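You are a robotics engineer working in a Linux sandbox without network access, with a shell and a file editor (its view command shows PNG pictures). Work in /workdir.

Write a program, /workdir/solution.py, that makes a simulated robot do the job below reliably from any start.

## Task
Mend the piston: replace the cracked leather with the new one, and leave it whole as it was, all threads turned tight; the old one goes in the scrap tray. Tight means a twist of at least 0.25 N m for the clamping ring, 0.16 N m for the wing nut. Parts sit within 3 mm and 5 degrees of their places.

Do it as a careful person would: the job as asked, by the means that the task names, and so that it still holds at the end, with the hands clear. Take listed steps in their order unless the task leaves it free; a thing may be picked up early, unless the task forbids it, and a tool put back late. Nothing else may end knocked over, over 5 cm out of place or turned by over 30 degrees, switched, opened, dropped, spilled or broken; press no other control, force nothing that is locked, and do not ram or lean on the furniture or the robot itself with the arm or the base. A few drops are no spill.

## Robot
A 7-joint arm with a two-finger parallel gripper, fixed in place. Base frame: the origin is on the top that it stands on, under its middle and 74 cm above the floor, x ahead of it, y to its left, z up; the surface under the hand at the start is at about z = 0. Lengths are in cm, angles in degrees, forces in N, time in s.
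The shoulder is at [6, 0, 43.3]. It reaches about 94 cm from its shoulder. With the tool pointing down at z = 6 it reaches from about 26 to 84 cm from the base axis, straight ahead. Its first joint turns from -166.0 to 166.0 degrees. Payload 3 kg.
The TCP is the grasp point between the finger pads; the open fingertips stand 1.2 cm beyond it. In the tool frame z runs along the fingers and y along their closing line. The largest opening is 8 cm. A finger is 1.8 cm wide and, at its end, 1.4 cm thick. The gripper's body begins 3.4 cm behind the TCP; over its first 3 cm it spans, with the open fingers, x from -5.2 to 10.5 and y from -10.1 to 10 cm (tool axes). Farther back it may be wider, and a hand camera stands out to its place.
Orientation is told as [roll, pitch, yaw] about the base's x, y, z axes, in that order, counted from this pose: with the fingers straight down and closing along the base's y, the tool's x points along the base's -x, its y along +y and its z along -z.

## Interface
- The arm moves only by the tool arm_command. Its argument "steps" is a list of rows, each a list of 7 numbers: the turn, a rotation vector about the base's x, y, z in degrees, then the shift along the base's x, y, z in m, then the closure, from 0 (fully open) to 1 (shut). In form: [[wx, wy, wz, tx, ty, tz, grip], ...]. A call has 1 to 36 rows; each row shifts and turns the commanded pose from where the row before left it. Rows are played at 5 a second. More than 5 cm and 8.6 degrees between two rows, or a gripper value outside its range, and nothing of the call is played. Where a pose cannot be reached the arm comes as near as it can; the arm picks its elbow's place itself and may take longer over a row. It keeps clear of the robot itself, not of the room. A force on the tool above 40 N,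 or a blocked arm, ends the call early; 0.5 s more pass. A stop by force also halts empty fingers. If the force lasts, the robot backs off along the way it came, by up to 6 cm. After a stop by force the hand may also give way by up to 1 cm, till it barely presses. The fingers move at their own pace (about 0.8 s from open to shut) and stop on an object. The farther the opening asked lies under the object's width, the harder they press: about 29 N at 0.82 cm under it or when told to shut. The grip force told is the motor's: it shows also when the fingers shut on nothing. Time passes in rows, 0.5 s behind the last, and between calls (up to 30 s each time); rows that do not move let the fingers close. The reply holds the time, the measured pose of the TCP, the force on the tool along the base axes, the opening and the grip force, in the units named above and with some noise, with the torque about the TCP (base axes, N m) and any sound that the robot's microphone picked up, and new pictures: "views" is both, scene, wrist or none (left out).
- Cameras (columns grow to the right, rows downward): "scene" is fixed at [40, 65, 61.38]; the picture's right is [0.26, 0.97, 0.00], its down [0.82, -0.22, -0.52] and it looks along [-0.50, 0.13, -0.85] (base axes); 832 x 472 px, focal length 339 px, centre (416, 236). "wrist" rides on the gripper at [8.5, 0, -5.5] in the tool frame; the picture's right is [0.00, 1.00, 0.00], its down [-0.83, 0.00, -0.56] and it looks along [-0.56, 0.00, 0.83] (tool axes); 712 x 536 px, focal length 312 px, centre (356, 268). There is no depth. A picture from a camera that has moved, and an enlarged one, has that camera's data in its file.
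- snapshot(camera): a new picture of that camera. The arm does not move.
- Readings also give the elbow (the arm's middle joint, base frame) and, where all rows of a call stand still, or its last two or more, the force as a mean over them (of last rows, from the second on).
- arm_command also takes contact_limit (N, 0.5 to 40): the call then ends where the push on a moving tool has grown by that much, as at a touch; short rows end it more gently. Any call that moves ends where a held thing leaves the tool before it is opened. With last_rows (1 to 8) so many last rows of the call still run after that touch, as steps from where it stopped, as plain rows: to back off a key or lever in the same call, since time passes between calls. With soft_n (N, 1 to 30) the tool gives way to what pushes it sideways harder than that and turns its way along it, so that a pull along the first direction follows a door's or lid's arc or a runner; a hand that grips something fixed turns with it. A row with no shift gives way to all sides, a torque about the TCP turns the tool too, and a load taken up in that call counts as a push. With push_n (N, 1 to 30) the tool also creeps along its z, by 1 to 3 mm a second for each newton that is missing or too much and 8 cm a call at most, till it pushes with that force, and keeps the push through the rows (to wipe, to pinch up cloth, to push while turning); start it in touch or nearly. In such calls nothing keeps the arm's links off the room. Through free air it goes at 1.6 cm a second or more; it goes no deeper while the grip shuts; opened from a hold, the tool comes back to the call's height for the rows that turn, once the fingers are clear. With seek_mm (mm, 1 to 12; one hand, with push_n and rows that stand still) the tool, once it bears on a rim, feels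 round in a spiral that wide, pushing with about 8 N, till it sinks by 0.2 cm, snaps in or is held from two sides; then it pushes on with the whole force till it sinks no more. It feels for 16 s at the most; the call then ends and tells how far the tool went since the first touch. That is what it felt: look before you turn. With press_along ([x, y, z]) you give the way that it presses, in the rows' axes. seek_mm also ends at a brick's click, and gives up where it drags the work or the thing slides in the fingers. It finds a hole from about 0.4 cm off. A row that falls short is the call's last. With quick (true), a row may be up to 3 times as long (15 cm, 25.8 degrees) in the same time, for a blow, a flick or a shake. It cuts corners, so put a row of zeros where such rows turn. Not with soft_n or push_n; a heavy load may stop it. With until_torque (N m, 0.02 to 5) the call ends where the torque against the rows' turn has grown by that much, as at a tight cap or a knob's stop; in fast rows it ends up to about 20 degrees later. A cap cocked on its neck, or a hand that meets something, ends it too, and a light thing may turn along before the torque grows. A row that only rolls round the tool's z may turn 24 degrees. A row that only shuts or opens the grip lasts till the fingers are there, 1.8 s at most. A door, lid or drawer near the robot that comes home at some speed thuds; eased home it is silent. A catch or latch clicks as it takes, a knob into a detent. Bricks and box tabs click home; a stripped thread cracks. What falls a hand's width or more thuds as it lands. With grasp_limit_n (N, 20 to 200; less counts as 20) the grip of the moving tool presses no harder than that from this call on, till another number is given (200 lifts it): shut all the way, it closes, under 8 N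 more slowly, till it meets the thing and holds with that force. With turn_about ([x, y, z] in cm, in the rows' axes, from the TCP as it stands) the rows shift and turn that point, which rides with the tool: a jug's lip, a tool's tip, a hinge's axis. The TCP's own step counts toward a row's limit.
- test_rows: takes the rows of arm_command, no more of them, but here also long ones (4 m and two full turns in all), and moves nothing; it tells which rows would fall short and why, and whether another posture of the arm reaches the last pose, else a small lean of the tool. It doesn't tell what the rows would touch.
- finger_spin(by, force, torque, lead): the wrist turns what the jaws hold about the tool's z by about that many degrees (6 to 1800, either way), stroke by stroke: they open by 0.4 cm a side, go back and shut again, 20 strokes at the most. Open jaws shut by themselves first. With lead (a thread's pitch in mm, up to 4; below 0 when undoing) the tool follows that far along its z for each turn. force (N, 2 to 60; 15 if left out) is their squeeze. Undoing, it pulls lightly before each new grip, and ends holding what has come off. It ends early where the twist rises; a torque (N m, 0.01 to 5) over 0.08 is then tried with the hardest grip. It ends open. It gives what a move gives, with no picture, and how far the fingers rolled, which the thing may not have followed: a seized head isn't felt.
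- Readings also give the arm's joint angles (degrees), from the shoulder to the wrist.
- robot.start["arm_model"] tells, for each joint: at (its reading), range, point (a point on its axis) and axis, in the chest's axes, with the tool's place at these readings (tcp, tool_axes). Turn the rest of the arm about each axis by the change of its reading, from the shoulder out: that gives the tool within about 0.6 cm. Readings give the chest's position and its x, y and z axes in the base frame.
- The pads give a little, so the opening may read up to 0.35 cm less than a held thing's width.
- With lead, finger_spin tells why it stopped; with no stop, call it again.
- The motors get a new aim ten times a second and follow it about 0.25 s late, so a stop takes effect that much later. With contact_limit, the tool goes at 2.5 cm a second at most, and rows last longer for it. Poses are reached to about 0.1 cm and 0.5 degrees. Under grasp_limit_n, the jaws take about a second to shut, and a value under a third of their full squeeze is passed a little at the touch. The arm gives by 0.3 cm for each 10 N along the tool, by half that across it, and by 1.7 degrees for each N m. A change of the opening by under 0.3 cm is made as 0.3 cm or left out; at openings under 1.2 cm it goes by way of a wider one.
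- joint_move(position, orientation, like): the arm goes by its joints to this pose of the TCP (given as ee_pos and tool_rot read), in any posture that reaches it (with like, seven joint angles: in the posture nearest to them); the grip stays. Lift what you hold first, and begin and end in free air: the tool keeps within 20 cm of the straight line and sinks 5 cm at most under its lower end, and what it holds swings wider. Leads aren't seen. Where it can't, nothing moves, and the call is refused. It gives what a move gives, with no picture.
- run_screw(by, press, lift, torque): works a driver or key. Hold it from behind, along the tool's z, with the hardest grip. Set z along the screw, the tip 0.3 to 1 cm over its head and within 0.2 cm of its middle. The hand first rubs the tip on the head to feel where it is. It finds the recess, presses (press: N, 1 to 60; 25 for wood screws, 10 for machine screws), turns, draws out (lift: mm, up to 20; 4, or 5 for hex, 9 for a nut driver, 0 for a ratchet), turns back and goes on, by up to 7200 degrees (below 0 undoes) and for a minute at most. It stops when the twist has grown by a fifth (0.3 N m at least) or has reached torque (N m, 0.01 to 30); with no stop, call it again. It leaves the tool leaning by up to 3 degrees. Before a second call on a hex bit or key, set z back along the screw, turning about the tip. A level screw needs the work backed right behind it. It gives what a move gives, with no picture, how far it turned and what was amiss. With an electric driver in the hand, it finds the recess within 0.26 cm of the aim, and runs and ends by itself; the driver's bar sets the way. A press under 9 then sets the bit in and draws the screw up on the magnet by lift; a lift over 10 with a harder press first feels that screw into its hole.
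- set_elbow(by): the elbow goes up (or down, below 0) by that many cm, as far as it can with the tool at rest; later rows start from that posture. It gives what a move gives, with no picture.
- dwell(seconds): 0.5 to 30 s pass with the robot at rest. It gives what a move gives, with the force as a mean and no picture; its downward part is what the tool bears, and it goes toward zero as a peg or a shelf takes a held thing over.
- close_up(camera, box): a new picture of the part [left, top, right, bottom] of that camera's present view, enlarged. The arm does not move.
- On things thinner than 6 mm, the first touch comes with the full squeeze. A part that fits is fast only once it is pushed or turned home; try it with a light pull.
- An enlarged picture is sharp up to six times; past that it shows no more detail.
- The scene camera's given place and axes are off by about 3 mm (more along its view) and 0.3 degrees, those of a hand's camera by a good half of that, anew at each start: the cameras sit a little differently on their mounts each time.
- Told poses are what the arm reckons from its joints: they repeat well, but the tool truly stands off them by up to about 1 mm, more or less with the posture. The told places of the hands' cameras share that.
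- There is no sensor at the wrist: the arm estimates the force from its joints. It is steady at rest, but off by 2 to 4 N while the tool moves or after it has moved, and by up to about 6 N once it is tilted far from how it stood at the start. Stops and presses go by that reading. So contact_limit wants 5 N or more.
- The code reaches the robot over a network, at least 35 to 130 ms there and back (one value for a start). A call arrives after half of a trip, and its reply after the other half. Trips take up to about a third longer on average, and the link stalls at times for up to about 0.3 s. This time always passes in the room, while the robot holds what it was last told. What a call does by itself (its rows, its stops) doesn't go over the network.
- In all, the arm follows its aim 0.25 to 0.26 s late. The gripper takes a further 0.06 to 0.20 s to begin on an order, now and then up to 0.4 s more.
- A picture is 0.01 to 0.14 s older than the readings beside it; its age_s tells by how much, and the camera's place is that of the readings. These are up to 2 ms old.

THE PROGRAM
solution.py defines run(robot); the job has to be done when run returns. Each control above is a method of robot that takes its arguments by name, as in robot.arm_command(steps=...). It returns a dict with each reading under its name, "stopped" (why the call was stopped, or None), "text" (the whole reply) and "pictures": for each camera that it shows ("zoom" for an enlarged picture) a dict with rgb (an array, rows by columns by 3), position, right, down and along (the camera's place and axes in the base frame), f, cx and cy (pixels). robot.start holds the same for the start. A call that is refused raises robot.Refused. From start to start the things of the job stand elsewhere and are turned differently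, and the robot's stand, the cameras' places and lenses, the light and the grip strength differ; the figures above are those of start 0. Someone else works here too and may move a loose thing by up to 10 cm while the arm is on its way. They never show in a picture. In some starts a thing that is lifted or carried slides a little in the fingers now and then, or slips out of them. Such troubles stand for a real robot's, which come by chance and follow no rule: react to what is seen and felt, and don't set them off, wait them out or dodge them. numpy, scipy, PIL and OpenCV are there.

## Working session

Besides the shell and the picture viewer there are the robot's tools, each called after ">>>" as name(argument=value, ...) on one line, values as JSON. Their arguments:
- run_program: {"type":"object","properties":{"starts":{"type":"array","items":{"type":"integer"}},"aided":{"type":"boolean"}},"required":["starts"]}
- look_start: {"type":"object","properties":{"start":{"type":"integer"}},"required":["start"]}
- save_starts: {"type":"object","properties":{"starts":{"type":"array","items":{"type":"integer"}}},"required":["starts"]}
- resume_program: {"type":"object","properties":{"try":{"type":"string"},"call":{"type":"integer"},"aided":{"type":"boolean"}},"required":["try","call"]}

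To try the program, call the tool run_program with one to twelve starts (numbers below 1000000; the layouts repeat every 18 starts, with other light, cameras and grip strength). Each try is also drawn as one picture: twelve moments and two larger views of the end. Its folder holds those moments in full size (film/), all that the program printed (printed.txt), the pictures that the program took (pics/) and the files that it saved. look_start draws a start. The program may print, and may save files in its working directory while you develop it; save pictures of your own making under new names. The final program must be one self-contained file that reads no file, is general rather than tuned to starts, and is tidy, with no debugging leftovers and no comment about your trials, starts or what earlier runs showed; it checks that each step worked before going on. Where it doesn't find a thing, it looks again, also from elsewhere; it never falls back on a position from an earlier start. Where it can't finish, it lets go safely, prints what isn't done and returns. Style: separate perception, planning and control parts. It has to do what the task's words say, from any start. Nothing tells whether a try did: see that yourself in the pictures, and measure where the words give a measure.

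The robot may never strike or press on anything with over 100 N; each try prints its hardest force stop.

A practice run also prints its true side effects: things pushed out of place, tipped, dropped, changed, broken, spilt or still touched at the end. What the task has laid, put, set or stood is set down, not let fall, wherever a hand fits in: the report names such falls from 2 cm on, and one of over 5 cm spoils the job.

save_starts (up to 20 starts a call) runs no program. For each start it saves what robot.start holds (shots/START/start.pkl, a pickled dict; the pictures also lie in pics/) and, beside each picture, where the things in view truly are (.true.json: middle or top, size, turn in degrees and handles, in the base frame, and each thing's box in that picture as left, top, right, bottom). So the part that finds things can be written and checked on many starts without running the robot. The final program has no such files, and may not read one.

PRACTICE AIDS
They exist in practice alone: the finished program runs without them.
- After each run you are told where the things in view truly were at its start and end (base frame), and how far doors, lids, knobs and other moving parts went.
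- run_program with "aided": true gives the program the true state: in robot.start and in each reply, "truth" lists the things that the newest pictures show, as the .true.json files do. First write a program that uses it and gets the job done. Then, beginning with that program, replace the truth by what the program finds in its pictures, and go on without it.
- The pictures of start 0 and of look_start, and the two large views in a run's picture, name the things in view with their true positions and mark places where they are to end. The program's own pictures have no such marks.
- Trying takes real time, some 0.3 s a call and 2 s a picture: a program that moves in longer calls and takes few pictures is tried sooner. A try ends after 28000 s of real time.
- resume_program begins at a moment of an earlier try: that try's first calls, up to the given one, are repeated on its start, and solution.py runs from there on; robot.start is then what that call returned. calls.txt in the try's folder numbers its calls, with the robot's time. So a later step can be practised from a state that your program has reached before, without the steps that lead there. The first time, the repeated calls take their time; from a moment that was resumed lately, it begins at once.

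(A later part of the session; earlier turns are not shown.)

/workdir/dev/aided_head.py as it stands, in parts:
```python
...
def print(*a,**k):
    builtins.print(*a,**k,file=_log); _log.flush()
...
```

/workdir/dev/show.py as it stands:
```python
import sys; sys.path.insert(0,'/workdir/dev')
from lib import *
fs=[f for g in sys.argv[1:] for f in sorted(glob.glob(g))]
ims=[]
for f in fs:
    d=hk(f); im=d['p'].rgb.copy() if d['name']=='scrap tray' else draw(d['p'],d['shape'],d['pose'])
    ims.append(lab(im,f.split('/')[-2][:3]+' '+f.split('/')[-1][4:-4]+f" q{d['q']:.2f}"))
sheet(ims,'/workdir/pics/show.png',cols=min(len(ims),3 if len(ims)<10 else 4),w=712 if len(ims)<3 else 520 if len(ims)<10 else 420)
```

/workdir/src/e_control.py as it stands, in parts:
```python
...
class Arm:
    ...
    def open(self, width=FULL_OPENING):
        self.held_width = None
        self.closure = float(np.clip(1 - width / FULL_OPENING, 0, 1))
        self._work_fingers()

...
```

```bash
cd /workdir && cat src/f_job.py
```

```text
# ----------------------------------------------------------------------------------------------
# The job
# ----------------------------------------------------------------------------------------------

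@dataclass(frozen=True)
class Thread:
    pitch: float
    entry: float        # height of the part's underside where the thread takes
    arc: float          # turn of one stroke
    rate: float         # degrees a row while it runs freely
    twist: float        # what it is tightened to: the twist asked, and a margin for the reading

    @property
    def lead(self):
        return self.pitch * self.arc / 360


@dataclass(frozen=True, eq=False)
class Part:
    name: str
    shape: Shape
    seat: float         # height of its underside on the finished piston
    width: float        # opening of the fingers that hold it
    grip: float         # height of the TCP over its underside
    tilt: float = 0.0   # a tilted hand lets the rod pass in front of the palm
    setback: float = 0.0
    thread: Thread = None
    lowest: float = 0.0  # below this height it is gripped higher up, clear of what is round it

    @property
    def point(self):
        """The middle of its underside in the tool's frame, when it is held."""
        return np.array([-self.setback, 0.0, -self.grip]) @ tool_axes(0.0, self.tilt)

    @property
    def rest(self):
        """The height down to which it slides on the rod without being turned."""
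        return self.thread.entry if self.thread else self.seat

    @property
    def clear_width(self):
        return min(2 * self.shape.radius + 1.7, FULL_OPENING)


NUT = Part("wing nut", NUT_SHAPE, 11.8, 1.95, 1.4, thread=Thread(0.15, 12.7, 180.0, 22.5, 0.45))
WEIGHT = Part("valve weight", WEIGHT_SHAPE, 9.7, 4.0, 1.4)
RUBBER = Part("valve rubber", RUBBER_SHAPE, 9.2, 5.3, 1.25)
RING = Part("clamping ring", RING_SHAPE, 6.4, 4.85, 2.3, 40.0, 0.1, Thread(0.2, 7.2, 90.0, 8.2, 0.5), lowest=7.2)
OLD_LEATHER = Part("cracked leather", OLD_LEATHER_SHAPE, 6.0, 5.65, 1.8, 40.0, 0.3)
NEW_LEATHER = replace(OLD_LEATHER, name="new leather", shape=NEW_LEATHER_SHAPE)

ROD_TOP = 13.4
OVER_ROD = ROD_TOP + 0.8
OVERVIEW = 38.0
SURE = 0.58     # the least quality of a sighting that is believed
DOUBT = 0.25    # how far a height that is seen may be off
ATTEMPTS = 6


class Job:
    """The steps of the repair. Each starts from what it sees, so it can be tried again."""

    def __init__(self, robot):
        self.kinematics = Kinematics(robot.start)
        self.arm = Arm(robot, self.kinematics)
        self.eye = Eye(robot, self.arm)
        self.planner = Planner(self.kinematics)
        self.piston = self.tray = self.carried = self.lean_heading = None
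        self.lying = {}

    def steps(self):
        steps = [("find the piston, the tray and the new leather", self.look_over, ())]
        steps += [(f"take off the {part.name}", self.take_off, (part,)) for part in (NUT, WEIGHT, RUBBER, RING)]
        steps += [("put the cracked leather in the scrap tray", self.scrap, (OLD_LEATHER,))]
        steps += [(f"fit the {part.name}", self.fit, (part,)) for part in (NEW_LEATHER, RING, RUBBER, WEIGHT, NUT)]
        return steps + [("clear the hand", self.withdraw, ())]

    def attempt(self, step, arguments):
        trouble = None
        for _ in range(ATTEMPTS):
            try:
                if trouble:
                    self.free_hand()
                if self.piston and self.arm.wound_up:
                    self.travel(self.view_stance(self.piston.position))
                    self.arm.unwind()
                return step(*arguments)
            except Setback as setback:
                trouble = setback
        raise Unfinished(str(trouble))

    # Moving about

    def travel(self, goal, point=TCP):
        load = self.carried.shape.radius if self.carried else 0.0
        for stance in self.planner.way(self.arm.stance(point), goal, point, self.arm.opening, load):
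            here = self.arm.stance(point)
            turned = math.hypot(stance.heading - here.heading, stance.tilt - here.tilt)
            if stance is goal or np.linalg.norm(stance.position - here.position) > 0.5 or turned > 20:
                self.arm.move_freely(stance, point)

    def rise_clear(self, z):
        height = z - self.arm.stance().position[2]
        if height > 0:
            self.arm.rise(height)

    def near_rod(self):
        return self.piston is not None and apart(self.arm.tool.position, self.piston.position) < 6

    def free_hand(self):
        """Sets down what is carried, lets go of anything else and lifts the hand off it."""
        part = self.carried if self.arm.held_width else None
        self.carried = part
        if part:
            self.rise_clear(part.grip + (OVER_ROD if self.near_rod() else 4.0))
            self.park(part)
        else:
            self.arm.open(FULL_OPENING if self.near_rod() else min(self.arm.opening + 1.0, FULL_OPENING))
            self.rise_clear(17.0 if self.near_rod() else 7.0)

    def put_down_here(self):
        if self.arm.held_width:
            self.arm.lower(2.5, beyond=1.5)
        self.release()
        self.rise_clear(17.0)

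    def withdraw(self):
        self.rise_clear(17.0)
        self.arm.move_freely(self.arm.stance().at(30.0))

    # Looking

    def view_stance(self, place, z=OVERVIEW):
        """The stance above a place, or as near to it as the arm comes with ease."""
        return Stance(self.planner.within_easy_reach(at_height(place, z)), self.kinematics.bearing(place), 20.0)

    def view(self, place, z=OVERVIEW):
        self.travel(self.view_stance(place, z))
        return self.eye.wide()

    def viewpoints(self, piston):
        ahead = Pose.upright(piston, self.kinematics.bearing(piston))
        return ahead.outward(np.array([(2.0, 0, 0), (8, 18, 0), (22, 0, 0), (2, -20, 0)]))

    def views(self, first=None):
        """Pictures from above the place where a thing was, then from all round the piston."""
        if first is not None:
            yield self.view(first, 26.0)
        for place in self.viewpoints(self.piston.position):
            yield self.view(place)

    def find_piston(self):
        scan = (self.view(self.kinematics.shoulder + 42 * direction(bearing)) for bearing in (20, 65, -25, -70, 110))
        for picture in itertools.chain([self.eye.first], scan):
            pose, quality = locate(picture, PISTON, picture.on_plane(picture.centre * (1, 0.75), 0.0), 50)
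            if quality > SURE:
                picture = self.view(self.viewpoints(pose.position)[0])
                pose, quality = locate(picture, PISTON, pose.position, 6)
                if quality > SURE:
                    return pose, picture
        raise Setback("the piston is not to be seen")

    def find_tray(self, pictures):
        for picture in pictures:
            tray, quality = locate_tray(picture, picture.on_plane(picture.centre, 0.0), 36)
            if quality > 0.55:
                self.tray = tray
                self.planner.note_tray(tray)
                return
        raise Setback("the scrap tray is not to be seen")

    def find(self, part, pictures):
        for picture in pictures:
            picture = picture.without(self.piston.position + STACK_HULL)
            pose, quality = locate(picture, part.shape.surrounded(WOOD), picture.on_plane(picture.centre, 0.0), 30)
            if quality > SURE:
                return self.note(part, pose)
        raise Setback(f"the {part.name} is not to be seen")

    def note(self, part, pose):
        self.lying[part] = pose
        self.planner.note(part.name, pose.position, part.shape.radius, part.shape.height)

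    def look_over(self):
        self.piston, picture = self.find_piston()
        self.planner.note_piston(self.piston.position)
        pictures = [picture] + [self.view(place) for place in self.viewpoints(self.piston.position)[1:]]
        self.planner.survey = Survey(pictures, self.piston.position)
        self.find_tray(itertools.chain(pictures, self.views()))
        self.find(NEW_LEATHER, itertools.chain(pictures, self.views()))
        self.lean_heading = self.planner.tilted_stroke(self.on_axis(RING.lowest), RING.tilt, RING.point,
                                                       RING.thread.arc + 40) + 20
        self.measure_piston()

    def measure_piston(self):
        """Finds the piston's axis, the way its wings stand, and how the camera sits on the hand."""
        def picture_from(z, heading, tilt):
            self.travel(Stance(self.on_axis(z), heading, tilt))
            return self.eye.close(self.on_axis(10.7), 4.8)

        pictures = [picture_from(18.0, self.lean_heading, RING.tilt)]
        self.piston, quality = locate(pictures[0], STACK, self.piston.position, 1.5)
        if quality < SURE:
            raise Setback("the piston does not look as it should")
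        start = self.planner.half_turn(self.piston.position, self.piston.yaw)
        pictures += [picture_from(z, start + turned, 0.0) for z, turned in ((16.5, 180), (18.0, 90), (16.5, 0))]
        self.arm.lower(13.4)
        pictures.append(self.eye.close(self.on_axis(11.5), 4.0))
        self.rise_clear(16.5)
        self.piston, self.eye.mount = calibrate(pictures, self.piston)

    def on_axis(self, z):
        return self.piston.position + z * UP

    def height_on_rod(self, part):
        """The height at which the part is seen on the piston's rod; None if it is not there."""
        first = self.arm.heading if self.near_rod() else self.lean_heading
        for heading in (first, first + (100 if first < self.kinematics.bearing(self.piston.position) + 45 else -100)):
            self.travel(Stance(self.on_axis(17.5), heading, 0.0))
            picture = self.eye.close(self.on_axis((part.seat + ROD_TOP) / 2 + 0.5), 5.0)
            pose, quality = locate_on_rod(picture, part.shape, self.piston.position,
                                          np.arange(part.seat - 0.3, ROD_TOP + 0.1, 0.06))
            if quality > SURE:
                if part.shape.winged:
                    self.piston = Pose.upright(self.piston.position, pose.yaw)
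                return pose.position[2] - self.piston.position[2]
        return None

    def held_point(self, part):
        """Where the middle of the carried part's underside is in the tool's frame, and how far the part leans."""
        expected = Pose.upright(self.arm.tool.outward(part.point), self.arm.heading)
        picture = self.eye.close(expected.outward(part.shape.middle), part.shape.radius + 1.2)
        pose, quality = locate_held(picture, part.shape, expected)
        return (self.arm.tool.inward(pose.position), pose.lean) if quality > 0.5 else (part.point, 0.0)

    # Taking parts off the piston and putting them on

    def stroke_stance(self, part, z, screwing_on):
        """The stance in which the hand takes hold of a part that is on the rod at that height."""
        if part.tilt:
            heading = self.lean_heading - (part.thread.arc / 2 if part.thread else 0.0)
        else:
            heading = self.planner.half_turn(self.piston.position, self.piston.yaw)
        if screwing_on and part.thread:
            heading += part.thread.arc
        return Stance(self.on_axis(max(z, part.lowest)), heading, part.tilt)

    def take_hold(self, part, stance):
        self.arm.open(part.clear_width)
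        self.travel(stance.at(OVER_ROD + 0.6), part.point)
        if self.arm.lower(stance.position[2], part.point) > stance.position[2] + 0.3:
            raise Setback(f"the hand met something on its way to the {part.name}")
        self.arm.move_freely(stance, part.point)
        self.close_on(part)

    def close_on(self, part):
        if not self.arm.grip(part.width):
            raise Setback(f"the fingers did not get hold of the {part.name}")

    def regrip(self, part, z, heading):
        self.arm.open(part.clear_width)
        self.arm.move_freely(Stance(self.on_axis(max(z, part.lowest)), heading, part.tilt), part.point,
                             rate=part.thread.rate)
        self.close_on(part)

    def screw(self, part, angle, press=0.0, **options):
        """Turns the gripped part along its thread; a positive angle undoes it."""
        stance = self.arm.stance(part.point).raised(part.thread.pitch * angle / 360 - press)
        return self.arm.move(replace(stance, heading=stance.heading + angle), part.point,
                             rate=part.thread.rate, **options)

    def lift_off(self, part, z):
        self.take_hold(part, self.stroke_stance(part, z, False))
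        if part.thread:
            self.unscrew(part, z)
        self.carried = part
        self.rise_clear(OVER_ROD + part.grip + 0.4)

    def unscrew(self, part, z):
        thread, start = part.thread, self.arm.heading
        if z > thread.entry - DOUBT and self.arm.comes_up():
            return
        while z < thread.entry + 2 * DOUBT:
            if self.screw(part, thread.arc):
                raise Setback(f"the {part.name} does not turn")
            z += thread.lead
            if z > thread.entry - DOUBT and self.arm.comes_up():
                return
            self.regrip(part, min(z, thread.entry), start)
        raise Setback(f"the {part.name} does not come off")

    def slide_on(self, part):
        """Brings the carried part down the rod as far as it goes without turning."""
        rest = self.on_axis(part.rest)
        stance = self.stroke_stance(part, OVER_ROD + 0.4, True)
        self.travel(stance, part.point)
        for _ in range(2):
            point, lean = self.held_point(part)
            if lean > 5 or np.linalg.norm(point - part.point) > 0.7:
                raise Setback(f"the {part.name} sits badly in the fingers")
            self.arm.move_freely(stance.at(OVER_ROD), point)
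            for _ in range(4):
                if self.arm.lower(rest[2], point, step=0.25, beyond=0.8) < rest[2] + DOUBT:
                    return
                self.arm.feel_for_hole()
            self.rise_clear(OVER_ROD + part.grip + 0.4)
            self.arm.move_freely(stance, part.point)
        raise Setback(f"the {part.name} does not go over the rod")

    def screw_down(self, part, z):
        """Turns the gripped part down its thread until it is tight; it is at this height or above."""
        thread, start = part.thread, self.arm.heading
        for stroke in range(math.ceil((z - part.seat + 3 * DOUBT) / thread.lead)):
            free_run = np.clip(360 * (z - part.seat) / thread.pitch - 40, 0, thread.arc)
            if free_run:
                self.screw(part, -free_run, 0.0 if stroke else 0.1, until_torque=0.7)
            if self.tighten(part, start - thread.arc):
                return
            if not stroke and self.arm.comes_up():
                self.carried = part
                raise Setback(f"the {part.name} has not taken its thread")
            z -= thread.lead
            self.regrip(part, max(z, part.seat), start)
        raise Setback(f"the {part.name} does not come tight")

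    def tighten(self, part, end):
        """Turns on in small steps, at most to this heading. Tells whether the part came tight.

        The reading drifts as the arm moves, so the twist is taken as what it falls by on letting go.
        """
        slack = None
        while self.arm.heading > end + 0.5:
            easy = slack is not None and self.arm.twist - slack < 0.12
            self.screw(part, -min(5.0 if easy else 2.5, self.arm.heading - end))
            twist = self.arm.twist
            if slack is not None and twist - slack < 0.33:
                slack = min(slack, twist)
                continue
            self.arm.open(self.arm.opening + 1.0)
            slack = self.arm.twist
            if twist - slack > part.thread.twist:
                return True
            self.close_on(part)
        return False

    # Parts on the table

    def table_stance(self, part, pose):
        headings = self.planner.headings(pose.position, 7.5)
        if part.shape.winged:
            headings = [yaw for yaw in pose.yaw + span(360, 180) if headings[0] - 10 <= yaw <= headings[-1] + 10]
        stances = [Stance(pose.position, heading, part.tilt) for heading in headings]
        return self.planner.choose(stances, part.point, part.clear_width, (part.name,),
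                                   0.002 * np.abs(np.array(headings) - self.lean_heading))

    def park(self, part):
        for place in self.planner.parking_places(self.piston.position)[:60:4]:
            stance = self.table_stance(part, Pose.upright(place, self.piston.yaw))
            if stance:
                break
        else:
            raise Unfinished(f"there is no room to put down the {part.name}")
        self.travel(stance.raised(4.0), part.point)
        point, _ = self.held_point(part)
        if self.arm.lower(0.0, point, beyond=1.0) > 0.8:
            self.planner.note(f"something at {place.round()}", place, 4.0, 3.0)
            raise Setback(f"something is in the way of the {part.name}")
        self.note(part, Pose.upright(at_height(self.arm.tool.outward(point), 0), stance.heading))
        self.release()
        self.arm.rise(4.0)

    def release(self, by=1.2):
        self.carried = None
        self.arm.open(min(self.arm.opening + by, FULL_OPENING))

    def pick_up(self, part):
        for _ in range(4):
            if part not in self.lying:
                self.find(part, self.views())
            stance = self.table_stance(part, self.lying[part])
            if not stance:
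                raise Setback(f"the hand cannot get at the {part.name}")
            self.arm.open(part.clear_width)
            self.travel(stance.raised(4.0), part.point)
            picture = self.eye.close(stance.position + part.shape.middle, part.shape.radius + 2.0)
            pose, quality = locate(picture, part.shape, stance.position, 1.5)
            turned = (pose.yaw - stance.heading + 90) % 180 - 90 if part.shape.winged else 0.0
            if quality > SURE:
                self.note(part, pose)
                if abs(turned) < 15:
                    break
            else:
                self.find(part, self.views(self.lying.pop(part).position))
        else:
            raise Setback(f"the {part.name} is never where it was seen")
        self.arm.move_freely(Stance(pose.position + 3.0 * UP, stance.heading + turned, part.tilt), part.point)
        if self.arm.lower(0.0, part.point) > 0.25:
            raise Setback(f"the hand met something on its way to the {part.name}")
        self.close_on(part)
        self.carried = part
        self.planner.forget(part.name)
        del self.lying[part]
        self.arm.rise(3.5)

    def tray_stance(self, part):
        """A stance for laying the part in the tray; the hand is tilted less, to clear the tray's rim."""
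        places = self.tray.outward(grid(span(2.4, 1.2), span(1.4, 1.4), [TRAY_FLOOR + 0.6]).reshape(-1, 3))
        stances = [Stance(place, heading, tilt) for place in places for tilt in (18.0, 24.0, 30.0)
                   for heading in self.planner.headings(place, 12)]
        costs = np.array([0.12 * apart(stance.position, self.tray.position) + 0.02 * (part.tilt - stance.tilt)
                          + 0.002 * abs(stance.heading - self.arm.heading) for stance in stances])
        stance = self.planner.choose(stances, part.point, part.width + 0.7, (), costs, enough=1.0)
        if not stance:
            raise Setback("the hand cannot get at the scrap tray")
        return stance

    def lay_in_tray(self, part):
        headings = self.planner.headings(self.tray.position, 10)
        lookouts = [Stance(self.tray.position + 9 * direction(heading) + 16 * UP, heading, 30.0) for heading in headings]
        lookout = self.planner.choose(lookouts, part.point, part.width, (),
                                      0.01 * np.abs(headings - self.tray_stance(part).heading))
        if lookout:
            self.travel(lookout, part.point)
        self.find_tray(itertools.chain([self.eye.wide()], self.views(self.tray.position)))
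        stance = self.tray_stance(part)
        self.travel(stance.raised(3.5), part.point)
        if self.arm.lower(stance.position[2] + 0.3, part.point, beyond=2.0) > stance.position[2] + 1.1:
            raise Setback("the hand met something over the scrap tray")
        self.release(0.6)
        self.arm.rise(5.0)

    def in_tray(self, part):
        self.find_tray(self.views(self.tray.position))
        picture = self.eye.close(self.tray.position, 10.0)
        pose, quality = locate(picture, part.shape, at_height(self.tray.position, TRAY_FLOOR), 4.5)
        return quality > SURE and (np.abs(self.tray.inward(pose.position)[:2]) < TRAY_HALF - 2.5).all()

    # The steps

    def take_off(self, part):
        z = self.height_on_rod(part)
        if z:
            self.lift_off(part, z)
            self.park(part)
        elif part not in self.lying:
            self.find(part, self.views())

    def scrap(self, part):
        z = self.height_on_rod(part)
        if z:
            self.lift_off(part, z)
        elif self.in_tray(part):
            return
        else:
            self.pick_up(part)
        self.lay_in_tray(part)
        if not self.in_tray(part):
            raise Setback(f"the {part.name} is not in the tray")

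    def fit(self, part):
        z = None if part in self.lying else self.height_on_rod(part)
        if z and z < part.rest + DOUBT:
            if part.thread:
                self.take_hold(part, self.stroke_stance(part, z, True))
                self.screw_down(part, z - DOUBT / 2)
        else:
            if z:
                self.lift_off(part, z)
            else:
                self.pick_up(part)
            self.slide_on(part)
            self.carried = None
            if part.thread:
                self.screw_down(part, part.rest)
        self.arm.open(part.clear_width)
        self.rise_clear(17.5)
        z = self.height_on_rod(part)
        if not z or z > part.seat + DOUBT:
            raise Setback(f"the {part.name} is not on its seat")


def run(robot):
    job = Job(robot)
    steps = job.steps()
    for index, (_, step, arguments) in enumerate(steps):
        try:
            job.attempt(step, arguments)
        except (Unfinished, robot.Refused) as trouble:
            print(f"Stopped because {trouble}. Not done: " + "; ".join(name for name, _, _ in steps[index:]) + ".")
            for way_out in (job.free_hand, job.put_down_here):
                with contextlib.suppress(Setback, Unfinished, robot.Refused):
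                    way_out()
                    break
            return
    print("The piston has its new leather, and the cracked one is in the scrap tray.")
```

```bash
cd /workdir && cat dev/hook.py dev/ed.py dev/lib.py dev/stat.py dev/ctx.sh; ls runs | tail -30; ls dev data
```

```text
# ---- development hook
import pickle as _pk, time as _time, traceback as _tb
_log=open('log.txt','w'); _T={}; _S=dict(n=0,call=0,job=None,shot=None)
def _p(*a): print(*a,file=_log); _log.flush()
def _r(x,n=2): return np.round(np.array(x,float),n).tolist()
def _tr(name):
    t=_T.get(name)
    return '' if not t or 'centre' not in t else f"{t['centre']} yaw {t.get('yaw')} tilt {t.get('tilt')}"
class _Proxy:
    def __init__(s,r): s.r=r; s.start=r.start; s.Refused=r.Refused; s._truth(r.start)
    def _truth(s,rep):
        job=_S['job']
        for t in rep.get('truth',[]):
            o=_T.get(t['name']); c=lambda t:np.array(t.get('centre',t.get('top')),float)
            busy=job and job.arm.closure==1 and np.linalg.norm(c(t)-job.arm.tool.position)<25 and t['name']==_S.get('part')
            if o and not busy and np.linalg.norm(c(o)-c(t))>0.6: _p('  !!MOVED',t['name'],c(o),'->',c(t),'tilt',t.get('tilt'))
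            _T[t['name']]=t
    def __getattr__(s,name):
        def f(**kw):
            rep=getattr(s.r,name)(**kw); _S['call']+=1; s._truth(rep)
            if name=='joint_move': _p('  ELBOW',rep['text'][-300:].replace('\n',' | '))
            if 'ee_pos' in rep and name!='snapshot':
                import sys
                fr=sys._getframe(1); st=[]
                while fr and len(st)<4:
                    if fr.f_code.co_name not in ('_play','g','move','_work_fingers','attempt','run','_run'): st.append(fr.f_code.co_name)
                    fr=fr.f_back
                x=''; t=_T.get(_S.get('part'))
                if t and 'centre' in t and kw.get('steps') and kw['steps'][0][6]==1:
                    R=Rotation.from_euler('xyz',rep['tool_rot'],degrees=True).as_matrix()@FINGERS_DOWN
                    x=f"held {_r(R.T@(np.array(t['centre'])-rep['ee_pos']))} z{t['centre'][2]} y{t['yaw']} t{t['tilt']}"
                snd=[l for l in rep['text'].split('\n') if 'sound' in l or 'heard' in l]
                _p(_S['call'],'<'.join(st[:3]),'t',rep['t'],rep['ee_pos'],rep['tool_rot'],'F',rep['contact_force'],'Mz',rep['moment'][2],'w',rep['gripper_width'],'J',[round(a) for a in rep['joint angles']],x,'!!SHORT' if any(k.startswith('out of') for k in rep) else '',(rep['stopped'] or '')[8:70],*snd)
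            else: _S['shot']=rep['pictures'].get('zoom') or rep['pictures'].get('wrist')
            return rep
        return f
_pinit=Picture.__init__
def _init(s,shot,tool,opening,mount,wood=None):
    _pinit(s,shot,tool,opening,mount,wood); s._src=(shot,opening,wood); s._truth=dict(_T); s._call=_S['call']
Picture.__init__=_init
def _wrap(name):
    fn=globals()[name]
    def g(picture,*a):
        t0=_time.process_time(); out=fn(picture,*a); pose,q=out[:2]
        nm='scrap tray' if name=='locate_tray' else next((p.name for p in (NUT,WEIGHT,RUBBER,RING,OLD_LEATHER,NEW_LEATHER) if hasattr(a[0],'faces') and p.shape.bodies==a[0].bodies and p.shape.faces==a[0].faces[:len(p.shape.faces)]),'piston')
        t=picture._truth.get(nm); e=''
        if t and 'centre' in t and nm!='scrap tray':
            e=f"err {_r(pose.outward(UP*t['size'][2]/2)-t['centre'])} true tilt {t['tilt']} yaw {t['yaw']}"
        _p(f'  SEE {name} {nm} q {q:.2f} at {_r(pose.position)} yaw {pose.yaw:.0f} lean {pose.lean:.1f} {e} pic {picture._call} {_time.process_time()-t0:.1f}s')
        shot=dict(picture._src[0]); shot['rgb']=cv2.imencode('.png',shot['rgb'])[1]
        job=_S['job']
        _pk.dump(dict(tag=name,name=nm,pic=shot,tool=(picture.tool.position,picture.tool.axes),opening=picture._src[1],wood=picture._src[2],mount=picture.mount,truth=picture._truth,
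                      found=(pose.position,pose.axes,q),piston=None if job.piston is None else job.piston.position,args=[(x.position,x.axes) if isinstance(x,Pose) else x for x in a if not isinstance(x,Shape)]),
                 open(f"cap_{picture._call:03d}_{name}_{nm.split()[-1] if 'leather' not in nm else nm.split()[0]}.pkl",'wb'))
        return out
    globals()[name]=g
for _n in [n for n in list(globals()) if n.startswith('locate')]: _wrap(_n)
_jinit=Job.__init__
def _ji(s,robot): _jinit(s,robot); _S['job']=s
Job.__init__=_ji
_att=Job.attempt
def _attempt(s,step,arguments):
    def g(*a):
        _S['part']=a[0].name if a else None; _p('STEP',step.__name__,_S['part'])
        return step(*a)
    _att(s,g,arguments)
    if not arguments and s.piston: _p('  piston',_r(s.piston.position),round(s.piston.yaw,1),'mount',_r(s.eye.mount),'lean',s.lean_heading)
Job.attempt=_attempt
_sinit=Setback.__init__
def _si(s,*a):
    _sinit(s,*a); _p('  !!SETBACK',*a,_tr(_S.get('part'))); print('setback',_S['call'],*a)
Setback.__init__=_si
_run=run
def run(robot):
    try: _run(_Proxy(robot))
    except Exception: _p(_tb.format_exc()); print(_tb.format_exc()[-900:])
def sub(f,a,b):
    f='/workdir/'+{'a':'src/a_head.py','b':'src/b_perception.py','c':'src/c_parts.py','d':'src/d_planning.py','e':'src/e_control.py','f':'src/f_job.py','h':'dev/hook.py'}[f]
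    s=open(f).read(); assert s.count(a)==1,(f,a,s.count(a)); open(f,'w').write(s.replace(a,b))
def between(f,a,b,new):
    f='/workdir/'+{'a':'src/a_head.py','b':'src/b_perception.py','c':'src/c_parts.py','d':'src/d_planning.py','e':'src/e_control.py','f':'src/f_job.py','h':'dev/hook.py'}[f]
    s=open(f).read(); assert s.count(a)==1,(f,a); i=s.index(a); j=s.index(b,i+1) if b else len(s); open(f,'w').write(s[:i]+new+s[j:])
import sys,glob; sys.path.insert(0,'/workdir/dev')
from caps import *
for _f in sorted(glob.glob('/workdir/src/[a-z]_*.py')): exec(compile(open(_f).read(),_f,'exec'))
np.set_printoptions(precision=3,suppress=True,linewidth=200)
def mk(d,mount=np.zeros(6),wood=None):
    r=d['reading']; tool=Pose(np.array(r['ee_pos'],float),Rotation.from_euler('xyz',r['tool_rot'],degrees=True).as_matrix()@FINGERS_DOWN)
    p=Picture(d['pic'],tool,r['gripper_width'],mount,wood); p.rgb=d['pic']['rgb']; return p
def draw(p,shape,pose,im=None):
    im=p.rgb.copy() if im is None else im
    pts,n=outline(p,shape,pose); px=p.project(pose.outward(pts)); sh=p.shows(px)
    for (u,v),s in zip(px,sh): cv2.circle(im,(int(round(u*8)),int(round(v*8))),12,(0,255,0) if s else (255,0,255),-1,cv2.LINE_AA,3)
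    return im
import pickle
PARTS={p.name:p for p in (NUT,WEIGHT,RUBBER,RING,OLD_LEATHER,NEW_LEATHER)}
def hk(f):
    d=pickle.load(open(f,'rb')); d['pic']['rgb']=cv2.imdecode(d['pic']['rgb'],1)
    p=Picture(d['pic'],Pose(*d['tool']),d['opening'],d['mount'],d['wood']); p.rgb=d['pic']['rgb']; d['p']=p; d['f']=f
    d['pose']=Pose(*d['found'][:2]); d['q']=d['found'][2]
    d['shape']=PARTS[d['name']].shape if d['name'] in PARTS else STACK
    return d
def sheet(ims,out,cols=3,w=520):
    ims=[cv2.resize(i,(w,int(w*536/712)),interpolation=cv2.INTER_AREA) for i in ims]
    while len(ims)%cols: ims.append(np.zeros_like(ims[0]))
    cv2.imwrite(out,np.vstack([np.hstack(ims[i:i+cols]) for i in range(0,len(ims),cols)])[:,:,::-1])
def lab(im,t):
    cv2.putText(im,t,(6,24),cv2.FONT_HERSHEY_SIMPLEX,0.75,(255,255,0),2); return im
import sys,re,glob,collections,numpy as np
D=collections.defaultdict(list)
for f in [f for g in sys.argv[1:] for f in sorted(glob.glob(g+'/log.txt'))]:
    for l in open(f):
        m=re.match(r'  SEE (\S+) (.*?) q (\S+) at (\[.*?\]).*?lean (\S+) (?:err (\[.*?\]))?',l)
        if m: D[(m[1],m[2])].append((float(m[3]),eval(m[6]) if m[6] else [0,0,0],float(m[5]),f.split('/')[1],l.split('pic ')[1].split()[0]))
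for k,v in sorted(D.items()):
    q=np.array([x[0] for x in v]); e=np.abs(np.array([x[1] for x in v]))
    print(k,len(v),'q',np.percentile(q,[0,10,50,100]).round(2),'err max',e.max(0),'lean',max(x[2] for x in v))
    for x in v:
        if x[0]<0.63 or np.abs(x[1]).max()>0.33 or x[2]>2.5: print('      ',x)
#!/bin/bash
# ctx.sh run pattern before after
grep -E -m${5:-1} -B$3 -A$4 "$2" runs/$1/log.txt | sed -E 's/the force on the tool/F/; s/ t [0-9.]+ / /; s/, /,/g; s/J \[[^]]*\] //; s/move_freely/mf/; s/; the comm.*//; s/changed by as.*/chg/' | cut -c1-215
025_start2
025_start21
025_start23
025_start4
025_start7
026_start10
026_start17
026_start20
026_start24
026_start26
026_start27
026_start30
026_start31
026_start32
026_start33
026_start34
026_start36
027_start24
028_start40
028_start41
028_start42
028_start43
028_start44
028_start45
028_start46
028_start47
028_start48
028_start49
028_start50
028_start51
data:
src_023

dev:
aided.py
aided_head.py
base.py
c1.py
cap_head.py
caps.py
col.py
ctx.sh
e1.py
e10.py
e11.py
e12.py
e13.py
e14.py
e15.py
e16.py
e17.py
e18.py
e2.py
e3.py
e4.py
e5.py
e6.py
e7.py
e8.py
e9.py
ed.py
hook.py
joints.py
lib.py
mont.py
ov.py
show.py
stat.py
t1.py
t2.py
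t3.py
t4.py
t5.py
t6.py
t7.py
```

```bash
cd /workdir && ls runs/028*44* runs/028*44*/pics | head -120; grep -n "SETBACK\|MOVED\|STEP" runs/028*44*/log.txt
```

```text
runs/028_start44:
calls.txt
cap_000_locate_piston.pkl
cap_003_locate_new.pkl
cap_003_locate_piston.pkl
cap_003_locate_tray_tray.pkl
cap_015_locate_piston.pkl
cap_032_locate_on_rod_nut.pkl
cap_095_locate_held_nut.pkl
cap_103_locate_on_rod_weight.pkl
cap_115_locate_held_weight.pkl
cap_123_locate_on_rod_rubber.pkl
cap_134_locate_held_rubber.pkl
cap_142_locate_on_rod_ring.pkl
cap_230_locate_held_ring.pkl
cap_238_locate_on_rod_cracked.pkl
cap_250_locate_tray_tray.pkl
cap_260_locate_tray_tray.pkl
cap_261_locate_cracked.pkl
cap_265_locate_new.pkl
cap_274_locate_held_new.pkl
cap_282_locate_on_rod_new.pkl
cap_286_locate_ring.pkl
cap_295_locate_held_ring.pkl
cap_390_locate_on_rod_ring.pkl
cap_395_locate_rubber.pkl
cap_404_locate_held_rubber.pkl
cap_411_locate_on_rod_rubber.pkl
cap_416_locate_weight.pkl
cap_425_locate_weight.pkl
cap_429_locate_weight.pkl
cap_433_locate_weight.pkl
cap_441_locate_weight.pkl
cap_449_locate_weight.pkl
cap_457_locate_weight.pkl
cap_465_locate_weight.pkl
film
film.png
log.txt
pics
printed.txt
solution.py

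runs/028_start44/pics:
000_scene.json
000_scene.png
000_wrist.json
000_wrist.png
004_wrist.json
004_wrist.png
008_wrist.json
008_wrist.png
011_wrist.json
011_wrist.png
015_wrist.json
015_wrist.png
019_zoom.json
019_zoom.png
023_zoom.json
023_zoom.png
028_zoom.json
028_zoom.png
032_zoom.json
032_zoom.png
035_zoom.json
035_zoom.png
040_zoom.json
040_zoom.png
118_zoom.json
118_zoom.png
127_zoom.json
127_zoom.png
141_zoom.json
141_zoom.png
150_zoom.json
150_zoom.png
163_zoom.json
163_zoom.png
172_zoom.json
172_zoom.png
270_zoom.json
270_zoom.png
278_zoom.json
278_zoom.png
291_wrist.json
291_wrist.png
302_wrist.json
302_wrist.png
303_zoom.json
303_zoom.png
307_zoom.json
307_zoom.png
317_zoom.json
317_zoom.png
325_zoom.json
325_zoom.png
330_zoom.json
330_zoom.png
339_zoom.json
339_zoom.png
440_zoom.json
440_zoom.png
445_zoom.json
445_zoom.png
454_zoom.json
454_zoom.png
462_zoom.json
462_zoom.png
467_zoom.json
467_zoom.png
476_zoom.json
476_zoom.png
480_wrist.json
480_wrist.png
484_zoom.json
484_zoom.png
493_zoom.json
493_zoom.png
501_zoom.json
501_zoom.png
1:STEP look_over None
28:STEP take_off wing nut
99:STEP take_off valve weight
120:STEP take_off valve rubber
140:STEP take_off clamping ring
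237:STEP scrap cracked leather
265:STEP fit new leather
287:STEP fit clamping ring
396:STEP fit valve rubber
418:STEP fit valve weight
422:  !!MOVED valve weight [46.1 -8.5  0.8] -> [42.5 -5.1  0.8] tilt 0
424:  !!MOVED valve weight [42.5 -5.1  0.8] -> [42.  -4.6  0.8] tilt 0
426:  !!MOVED valve weight [42.  -4.6  0.8] -> [39.5 -2.2  0.8] tilt 0
431:  !!SETBACK the fingers did not get hold of the valve weight [39.5, -2.2, 0.8] yaw 14.0 tilt 0
434:STEP fit valve weight
449:  !!SETBACK the hand met something on its way to the valve weight [39.5, -2.2, 0.8] yaw 14.0 tilt 0
452:STEP fit valve weight
459:  !!SETBACK the hand met something on its way to the valve weight [39.5, -2.2, 0.8] yaw 14.0 tilt 0
462:STEP fit valve weight
469:  !!SETBACK the hand met something on its way to the valve weight [39.5, -2.2, 0.8] yaw 14.0 tilt 0
472:STEP fit valve weight
479:  !!SETBACK the hand met something on its way to the valve weight [39.5, -2.2, 0.8] yaw 14.0 tilt 0
482:STEP fit valve weight
489:  !!SETBACK the hand met something on its way to the valve weight [39.5, -2.2, 0.8] yaw 14.0 tilt 0
```

```bash
cd /workdir && sed -n 418,462p runs/028_start44/log.txt | sed -E 's/the force on the tool/F/; s/ t [0-9.]+ / /; s/, /,/g; s/J \[[^]]*\] //' | cut -c1-220; python3 dev/show.py 'runs/028_start44/cap_4[2-4]*'
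```

```text
STEP fit valve weight
412 open<pick_up<fit [51.9,7.94,17.44] [0.0,0.1,0.0] F [-0.9,0.5,-0.9] Mz -0.04 w 5.93   
413 move_freely<travel<pick_up [51.97,7.96,19.45] [0.0,0.0,0.0] F [-3.3,-0.4,-0.3] Mz 0.05 w 5.93   
414 move_freely<travel<pick_up [45.91,-8.55,19.42] [-0.3,-0.3,13.9] F [0.4,1.8,-0.9] Mz 0.1 w 5.93   
  !!MOVED valve weight [46.1 -8.5  0.8] -> [42.5 -5.1  0.8] tilt 0
415 move_freely<travel<pick_up [45.87,-8.52,5.35] [0.1,0.1,13.8] F [-1.6,3.1,1.8] Mz 0.08 w 5.93   
  !!MOVED valve weight [42.5 -5.1  0.8] -> [42.  -4.6  0.8] tilt 0
  SEE locate valve weight q 0.74 at [43.38,-6.06,0.0] yaw 0 lean 0.0 err [1.38,-1.46,-0.05] true tilt 0 yaw 14.0 pic 416 0.0s
  !!MOVED valve weight [42.  -4.6  0.8] -> [39.5 -2.2  0.8] tilt 0
417 move_freely<pick_up<fit [43.33,-6.09,4.43] [0.1,-0.1,13.8] F [-0.4,1.5,-0.2] Mz 0.14 w 5.93   
418 lower<pick_up<fit [43.42,-6.07,1.92] [0.1,0.0,13.8] F [-1.3,1.5,0.5] Mz 0.19 w 5.93   
419 lower<pick_up<fit [43.42,-6.06,1.37] [0.1,0.0,13.8] F [-0.8,1.2,0.9] Mz 0.05 w 5.93   
420 grip<close_on<pick_up [43.42,-6.06,1.37] [0.1,0.0,13.8] F [-0.8,1.3,0.8] Mz 0.07 w 0.0 held [2.89,4.68,0.58] z0.8 y14.0 t0  
  !!SETBACK the fingers did not get hold of the valve weight [39.5,-2.2,0.8] yaw 14.0 tilt 0
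421 open<free_hand<_attempt [43.42,-6.06,1.37] [0.1,0.0,13.8] F [-0.9,1.4,0.9] Mz 0.07 w 1.0   
422 rise<rise_clear<free_hand [43.41,-6.08,7.04] [0.1,0.0,13.8] F [-0.7,1.8,-0.1] Mz -0.13 w 1.0   
STEP fit valve weight
423 open<pick_up<fit [43.41,-6.08,7.04] [0.1,0.0,13.8] F [-0.8,2.0,-0.1] Mz -0.14 w 5.97   
424 move_freely<travel<pick_up [43.44,-6.08,5.42] [0.1,0.0,16.6] F [-1.3,1.4,1.0] Mz 0.16 w 5.97   
  SEE locate valve weight q 0.22 at [40.95,-3.84,0.0] yaw 0 lean 0.0 err [1.45,-1.64,-0.05] true tilt 0 yaw 14.0 pic 425 0.1s
426 move_freely<travel<view [43.35,-6.06,26.04] [0.1,-0.1,16.6] F [-0.1,0.6,-0.9] Mz -0.02 w 5.97   
427 move_freely<travel<view [43.43,-5.99,26.04] [-0.1,20.3,-9.1] F [-1.4,-0.1,0.7] Mz -0.12 w 5.97   
428 move_freely<travel<view [43.44,-6.09,26.04] [-0.1,20.1,-9.1] F [-1.4,-0.4,0.5] Mz -0.12 w 5.97   
  SEE locate valve weight q 0.71 at [39.3,-2.11,0.0] yaw 0 lean 0.0 err [-0.2,0.09,-0.05] true tilt 0 yaw 14.0 pic 429 0.6s
430 open<pick_up<fit [43.44,-6.08,26.04] [-0.1,20.1,-9.1] F [-1.4,-0.4,0.6] Mz -0.12 w 5.97   
431 move_freely<travel<pick_up [39.25,-2.14,26.12] [0.1,-0.2,14.9] F [-1.3,0.8,-0.4] Mz 0.09 w 5.97   
432 move_freely<travel<pick_up [39.27,-2.16,5.35] [0.1,0.0,14.8] F [-1.1,-0.4,-0.2] Mz 0.01 w 5.97   
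  SEE locate valve weight q 0.75 at [39.37,-2.22,0.0] yaw 0 lean 0.0 err [-0.13,-0.02,-0.05] true tilt 0 yaw 14.0 pic 433 0.0s
434 move_freely<pick_up<fit [39.35,-2.17,4.34] [0.1,-0.1,14.9] F [-1.0,0.9,0.7] Mz 0.21 w 5.97   
435 lower<pick_up<fit [39.41,-2.18,2.43] [0.2,-0.1,14.9] F [-1.1,1.3,2.2] Mz 0.02 w 5.97   in row 6: F changed by as much as was aske
436 lower<pick_up<fit [39.41,-2.19,2.44] [0.2,-0.1,14.9] F [-1.7,1.8,1.0] Mz -0.02 w 5.97   in row 4: F changed by as much as was aske
  !!SETBACK the hand met something on its way to the valve weight [39.5,-2.2,0.8] yaw 14.0 tilt 0
437 open<free_hand<_attempt [39.41,-2.2,2.44] [0.1,-0.1,14.9] F [-1.2,1.2,0.6] Mz -0.1 w 6.97   
438 rise<rise_clear<free_hand [39.4,-2.2,7.02] [0.1,-0.1,14.9] F [-1.7,1.0,1.3] Mz 0.05 w 6.97   
STEP fit valve weight
439 open<pick_up<fit [39.4,-2.18,7.01] [-0.2,0.0,14.9] F [-1.4,0.3,1.9] Mz 0.1 w 5.97   
440 move_freely<travel<pick_up [39.4,-2.18,5.39] [-0.2,0.0,14.9] F [-0.9,0.9,0.5] Mz 0.14 w 5.97   
  SEE locate valve weight q 0.75 at [39.31,-2.23,0.0] yaw 0 lean 0.0 err [-0.19,-0.03,-0.05] true tilt 0 yaw 14.0 pic 441 0.0s
442 move_freely<pick_up<fit [39.29,-2.28,4.47] [-0.2,0.0,14.9] F [0.3,0.3,1.3] Mz 0.17 w 5.97   
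443 lower<pick_up<fit [39.25,-2.26,2.42] [-0.1,0.0,14.4] F [-2.7,0.5,1.1] Mz 0.15 w 5.98   in row 7: F passed its limit at 40 N (the 
444 lower<pick_up<fit [39.25,-2.25,2.42] [-0.1,0.0,14.4] F [-1.9,0.3,1.2] Mz 0.08 w 5.97   in row 4: F changed by as much as was aske
  !!SETBACK the hand met something on its way to the valve weight [39.5,-2.2,0.8] yaw 14.0 tilt 0
445 open<free_hand<_attempt [39.24,-2.25,2.42] [-0.1,0.0,14.4] F [-1.7,0.6,0.6] Mz 0.05 w 6.97   
446 rise<rise_clear<free_hand [39.29,-2.24,7.03] [-0.1,0.0,14.4] F [-1.7,2.1,0.2] Mz 0.01 w 6.97   
STEP fit valve weight
```

View /workdir/pics/show.png

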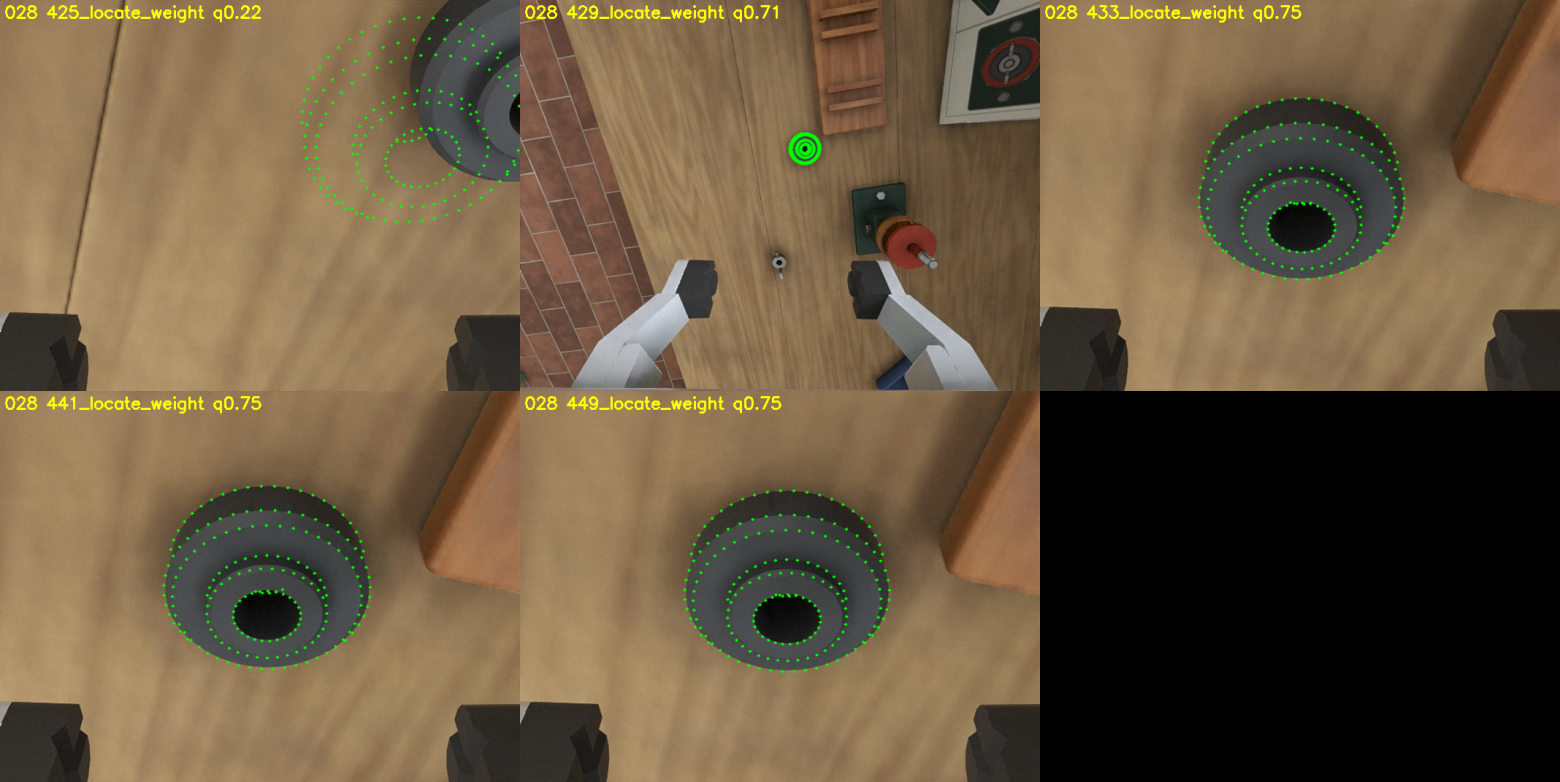

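```bash
cd /workdir && cat > dev/twist.py <<'E'
import sys,re,glob
for f in [f for g in sys.argv[1:] for f in sorted(glob.glob(g+'/log.txt'))]:
    L=open(f).read().split('\n'); out=[]; part=None; seq=[]
    def flush():
        if seq: out.append(f"{part[:4]}: "+' '.join(seq[-9:]))
    for l in L:
        if l.startswith('STEP'):
            flush(); seq=[]; part=l.split()[-1] if 'fit' in l else None
        m=re.match(r'\d+ (\S+) t .*?Mz (\S+) w \S+ J \[.*?\] (?:held \[.*?\] z(\S+) y(\S+))?',l)
        if m and part and 'tighten' in m[1]:
            k=m[1].split('<')[0]
            seq.append({'screw':f"{m[2]}@{m[4]}",'open':f"[{m[2]}]",'grip':'g'}.get(k,k))
    flush()
    print(f.split('/')[1][4:]); [print('   ',o) for o in out]
E
python3 dev/twist.py 'runs/028*' 'runs/026*'
```

```text
start40
    ring: 0.09@98.0 0.11@96.0 -0.02@93.0 0.03@91.0 0.39@89.0 [0.13] g 0.51@84.0 [-0.04]
    nut: -0.01@-1.0 -0.08@-1.0 -0.03@0.0 0.18@-1.0 0.36@-1.0 [-0.07] g 0.78@-1.0 [-0.01]
start41
    ring: [0.1] g 0.34@89.0 0.42@86.0 0.49@84.0 [0.08] g 0.62@82.0 [0.0]
    nut: -0.05@0.0 -0.13@0.0 -0.24@0.0 -0.14@0.0 0.29@0.0 [0.03] g 0.84@0.0 [0.32]
start42
    ring: 0.07@165.0 -0.01@162.0 0.11@157.0 0.12@155.0 0.07@152.0 0.09@150.0 0.08@147.0 0.32@145.0 [-0.21]
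    nut: 0.07@0.0 0.06@0.0 -0.01@0.0 0.13@0.0 0.22@0.0 -0.13@0.0 -0.07@0.0 0.43@0.0 [-0.14]
start43
    ring: 0.13@81.0 0.33@79.0 [-0.02] g 0.32@74.0 [-0.02] g 0.79@70.0 [0.12]
    nut: 0.34@0.0 [0.07] g 0.1@0.0 0.06@0.0 0.05@0.0 0.34@0.0 0.61@0.0 [0.06]
start44
    ring: [-0.12] g 0.3@91.0 [0.1] g 0.14@90.0 -0.06@90.0 0.46@87.0 [-0.12]
start45
    ring: 0.1@-178.0 0.0@180.0 [-0.27] g 0.09@175.0 [-0.33] g 0.66@172.0 [-0.1]
    nut: 0.19@3.0 0.22@3.0 0.41@3.0 [0.08] g 0.27@2.0 0.35@0.0 0.7@0.0 [0.05]
start46
    ring: [0.14] g 0.37@96.0 0.35@94.0 0.49@91.0 [0.05] g 0.79@87.0 [-0.01]
    nut: 0.17@179.0 0.26@179.0 0.17@179.0 0.17@179.0 0.06@179.0 0.08@179.0 0.36@179.0 0.65@179.0 [0.14]
start47
    ring: -0.02@91.0 0.26@89.0 [-0.02] g 0.16@87.0 [-0.15] g 0.39@83.0 [-0.15]
    nut: g 0.47@-1.0 0.29@-1.0 0.23@-1.0 0.17@-1.0 0.18@-1.0 0.2@-1.0 0.81@-1.0 [0.17]
start48
    ring: 0.06@95.0 0.29@93.0 [-0.01] g 0.4@88.0 [0.0] g 0.57@85.0 [-0.15]
    nut: 0.19@2.0 0.01@2.0 0.04@2.0 0.01@2.0 0.37@1.0 [0.13] g 0.85@0.0 [0.13]
start49
    ring: [0.1] g -0.01@94.0 0.07@92.0 [-0.11] g 0.11@88.0 0.58@85.0 [-0.05]
    nut: 0.12@20.0 0.2@18.0 0.11@15.0 0.24@13.0 0.2@11.0 0.29@9.0 0.26@7.0 0.36@5.0 [-0.13]
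start50
    ring: [0.24] g 0.2@-177.0 0.32@178.0 0.53@176.0 [0.07] g 0.83@173.0 [0.09]
    nut: 0.25@0.0 0.25@0.0 0.27@0.0 0.1@0.0 0.03@0.0 0.13@0.0 0.08@0.0 0.9@0.0 [0.01]
start51
    ring: -0.47@102.0 -0.4@97.0 -0.36@94.0 0.14@92.0 [-0.06] g 0.17@88.0 0.54@86.0 [-0.17]
    nut: 0.37@-1.0 0.33@-1.0 0.19@-1.0 0.22@-1.0 0.03@-1.0 0.23@-1.0 0.35@-1.0 0.72@-1.0 [-0.02]
start10
    ring: 0.17@78.0 0.48@73.0 [0.18] g 0.31@72.0 [0.03] g 0.92@68.0 [0.11]
    nut: 0.19@-1.0 0.21@-1.0 0.09@-1.0 -0.1@-1.0 0.31@-1.0 [-0.01] g 1.3@-1.0 [0.02]
start17
    ring: -0.03@89.0 0.09@87.0 [-0.14] g 0.33@84.0 [0.04] g 0.49@80.0 [-0.07]
    nut: 0.26@-1.0 0.14@-1.0 0.08@-1.0 0.05@-1.0 0.0@-1.0 0.18@-1.0 0.27@-1.0 0.69@-1.0 [-0.02]
start20
    ring: -0.23@76.0 [-0.25] g -0.05@72.0 0.13@69.0 [-0.33] g 0.46@67.0 [-0.34]
    nut: 0.06@-1.0 -0.03@-1.0 -0.14@0.0 -0.24@0.0 0.28@-1.0 [-0.16] g 0.62@-1.0 [-0.18]
start24
    ring: 0.19@81.0 0.07@79.0 [-0.14] g 0.21@75.0 [-0.2] g 0.65@71.0 [-0.21]
    nut: g 0.17@0.0 0.15@0.0 0.2@0.0 0.1@0.0 -0.06@0.0 -0.02@0.0 0.43@0.0 [-0.12]
start26
    ring: [-0.07] g 0.39@85.0 [-0.01] g 0.09@85.0 0.07@85.0 0.43@84.0 [-0.09]
    nut: 0.12@0.0 0.03@0.0 -0.16@0.0 0.07@0.0 0.32@0.0 [0.05] g 1.44@0.0 [0.11]
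start27
    ring: -0.09@5.0 [-0.18] g 0.06@0.0 0.25@-2.0 [-0.11] g 0.32@-7.0 [-0.31]
    nut: 0.39@0.0 0.17@0.0 0.26@0.0 0.22@0.0 0.01@0.0 0.09@0.0 0.03@0.0 0.49@0.0 [0.0]
start30
    ring: 0.38@5.0 [0.5] g 0.39@3.0 [0.19] g 0.4@-1.0 0.88@-4.0 [0.21]
    nut: g 0.28@8.0 0.29@4.0 0.33@1.0 0.38@0.0 [0.15] g 0.68@-1.0 [0.18]
start31
    ring: [-0.12] g -0.18@91.0 -0.08@86.0 0.36@82.0 [-0.06] g 0.65@78.0 [-0.09]
    nut: -0.08@2.0 -0.03@2.0 -0.14@2.0 -0.16@2.0 -0.09@2.0 -0.01@2.0 0.09@1.0 0.43@0.0 [-0.15]
start32
    ring: [-0.16] g 0.07@5.0 0.19@3.0 [-0.08] g 0.1@1.0 0.44@-1.0 [-0.16]
    nut: 0.44@-1.0 0.4@-1.0 0.29@-1.0 0.15@-1.0 0.25@-1.0 0.19@-1.0 0.26@-1.0 0.83@-1.0 [0.07]
start33
    ring: 0.14@93.0 [-0.03] g 0.14@91.0 0.37@88.0 [-0.04] g 0.36@85.0 [-0.16]
    nut: -0.13@1.0 -0.01@1.0 -0.05@1.0 0.09@1.0 0.24@0.0 [-0.14] g 0.61@0.0 [-0.17]
start34
    ring: 0.31@-20.0 [0.13] g 0.4@-22.0 0.53@-24.0 [0.03] g 0.97@-28.0 [0.04]
    nut: 0.26@-1.0 0.12@-1.0 0.06@-1.0 -0.1@-1.0 0.25@-1.0 [-0.02] g 1.46@-1.0 [-0.07]
start36
    ring: 0.03@141.0 0.04@139.0 0.31@136.0 [0.27] g 0.42@132.0 0.57@130.0 0.75@128.0 [0.04]
    nut: 0.21@-138.0 0.12@-138.0 0.09@-138.0 0.08@-138.0 -0.04@-138.0 -0.05@-138.0 0.23@-138.0 0.53@-138.0 [-0.15]
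```

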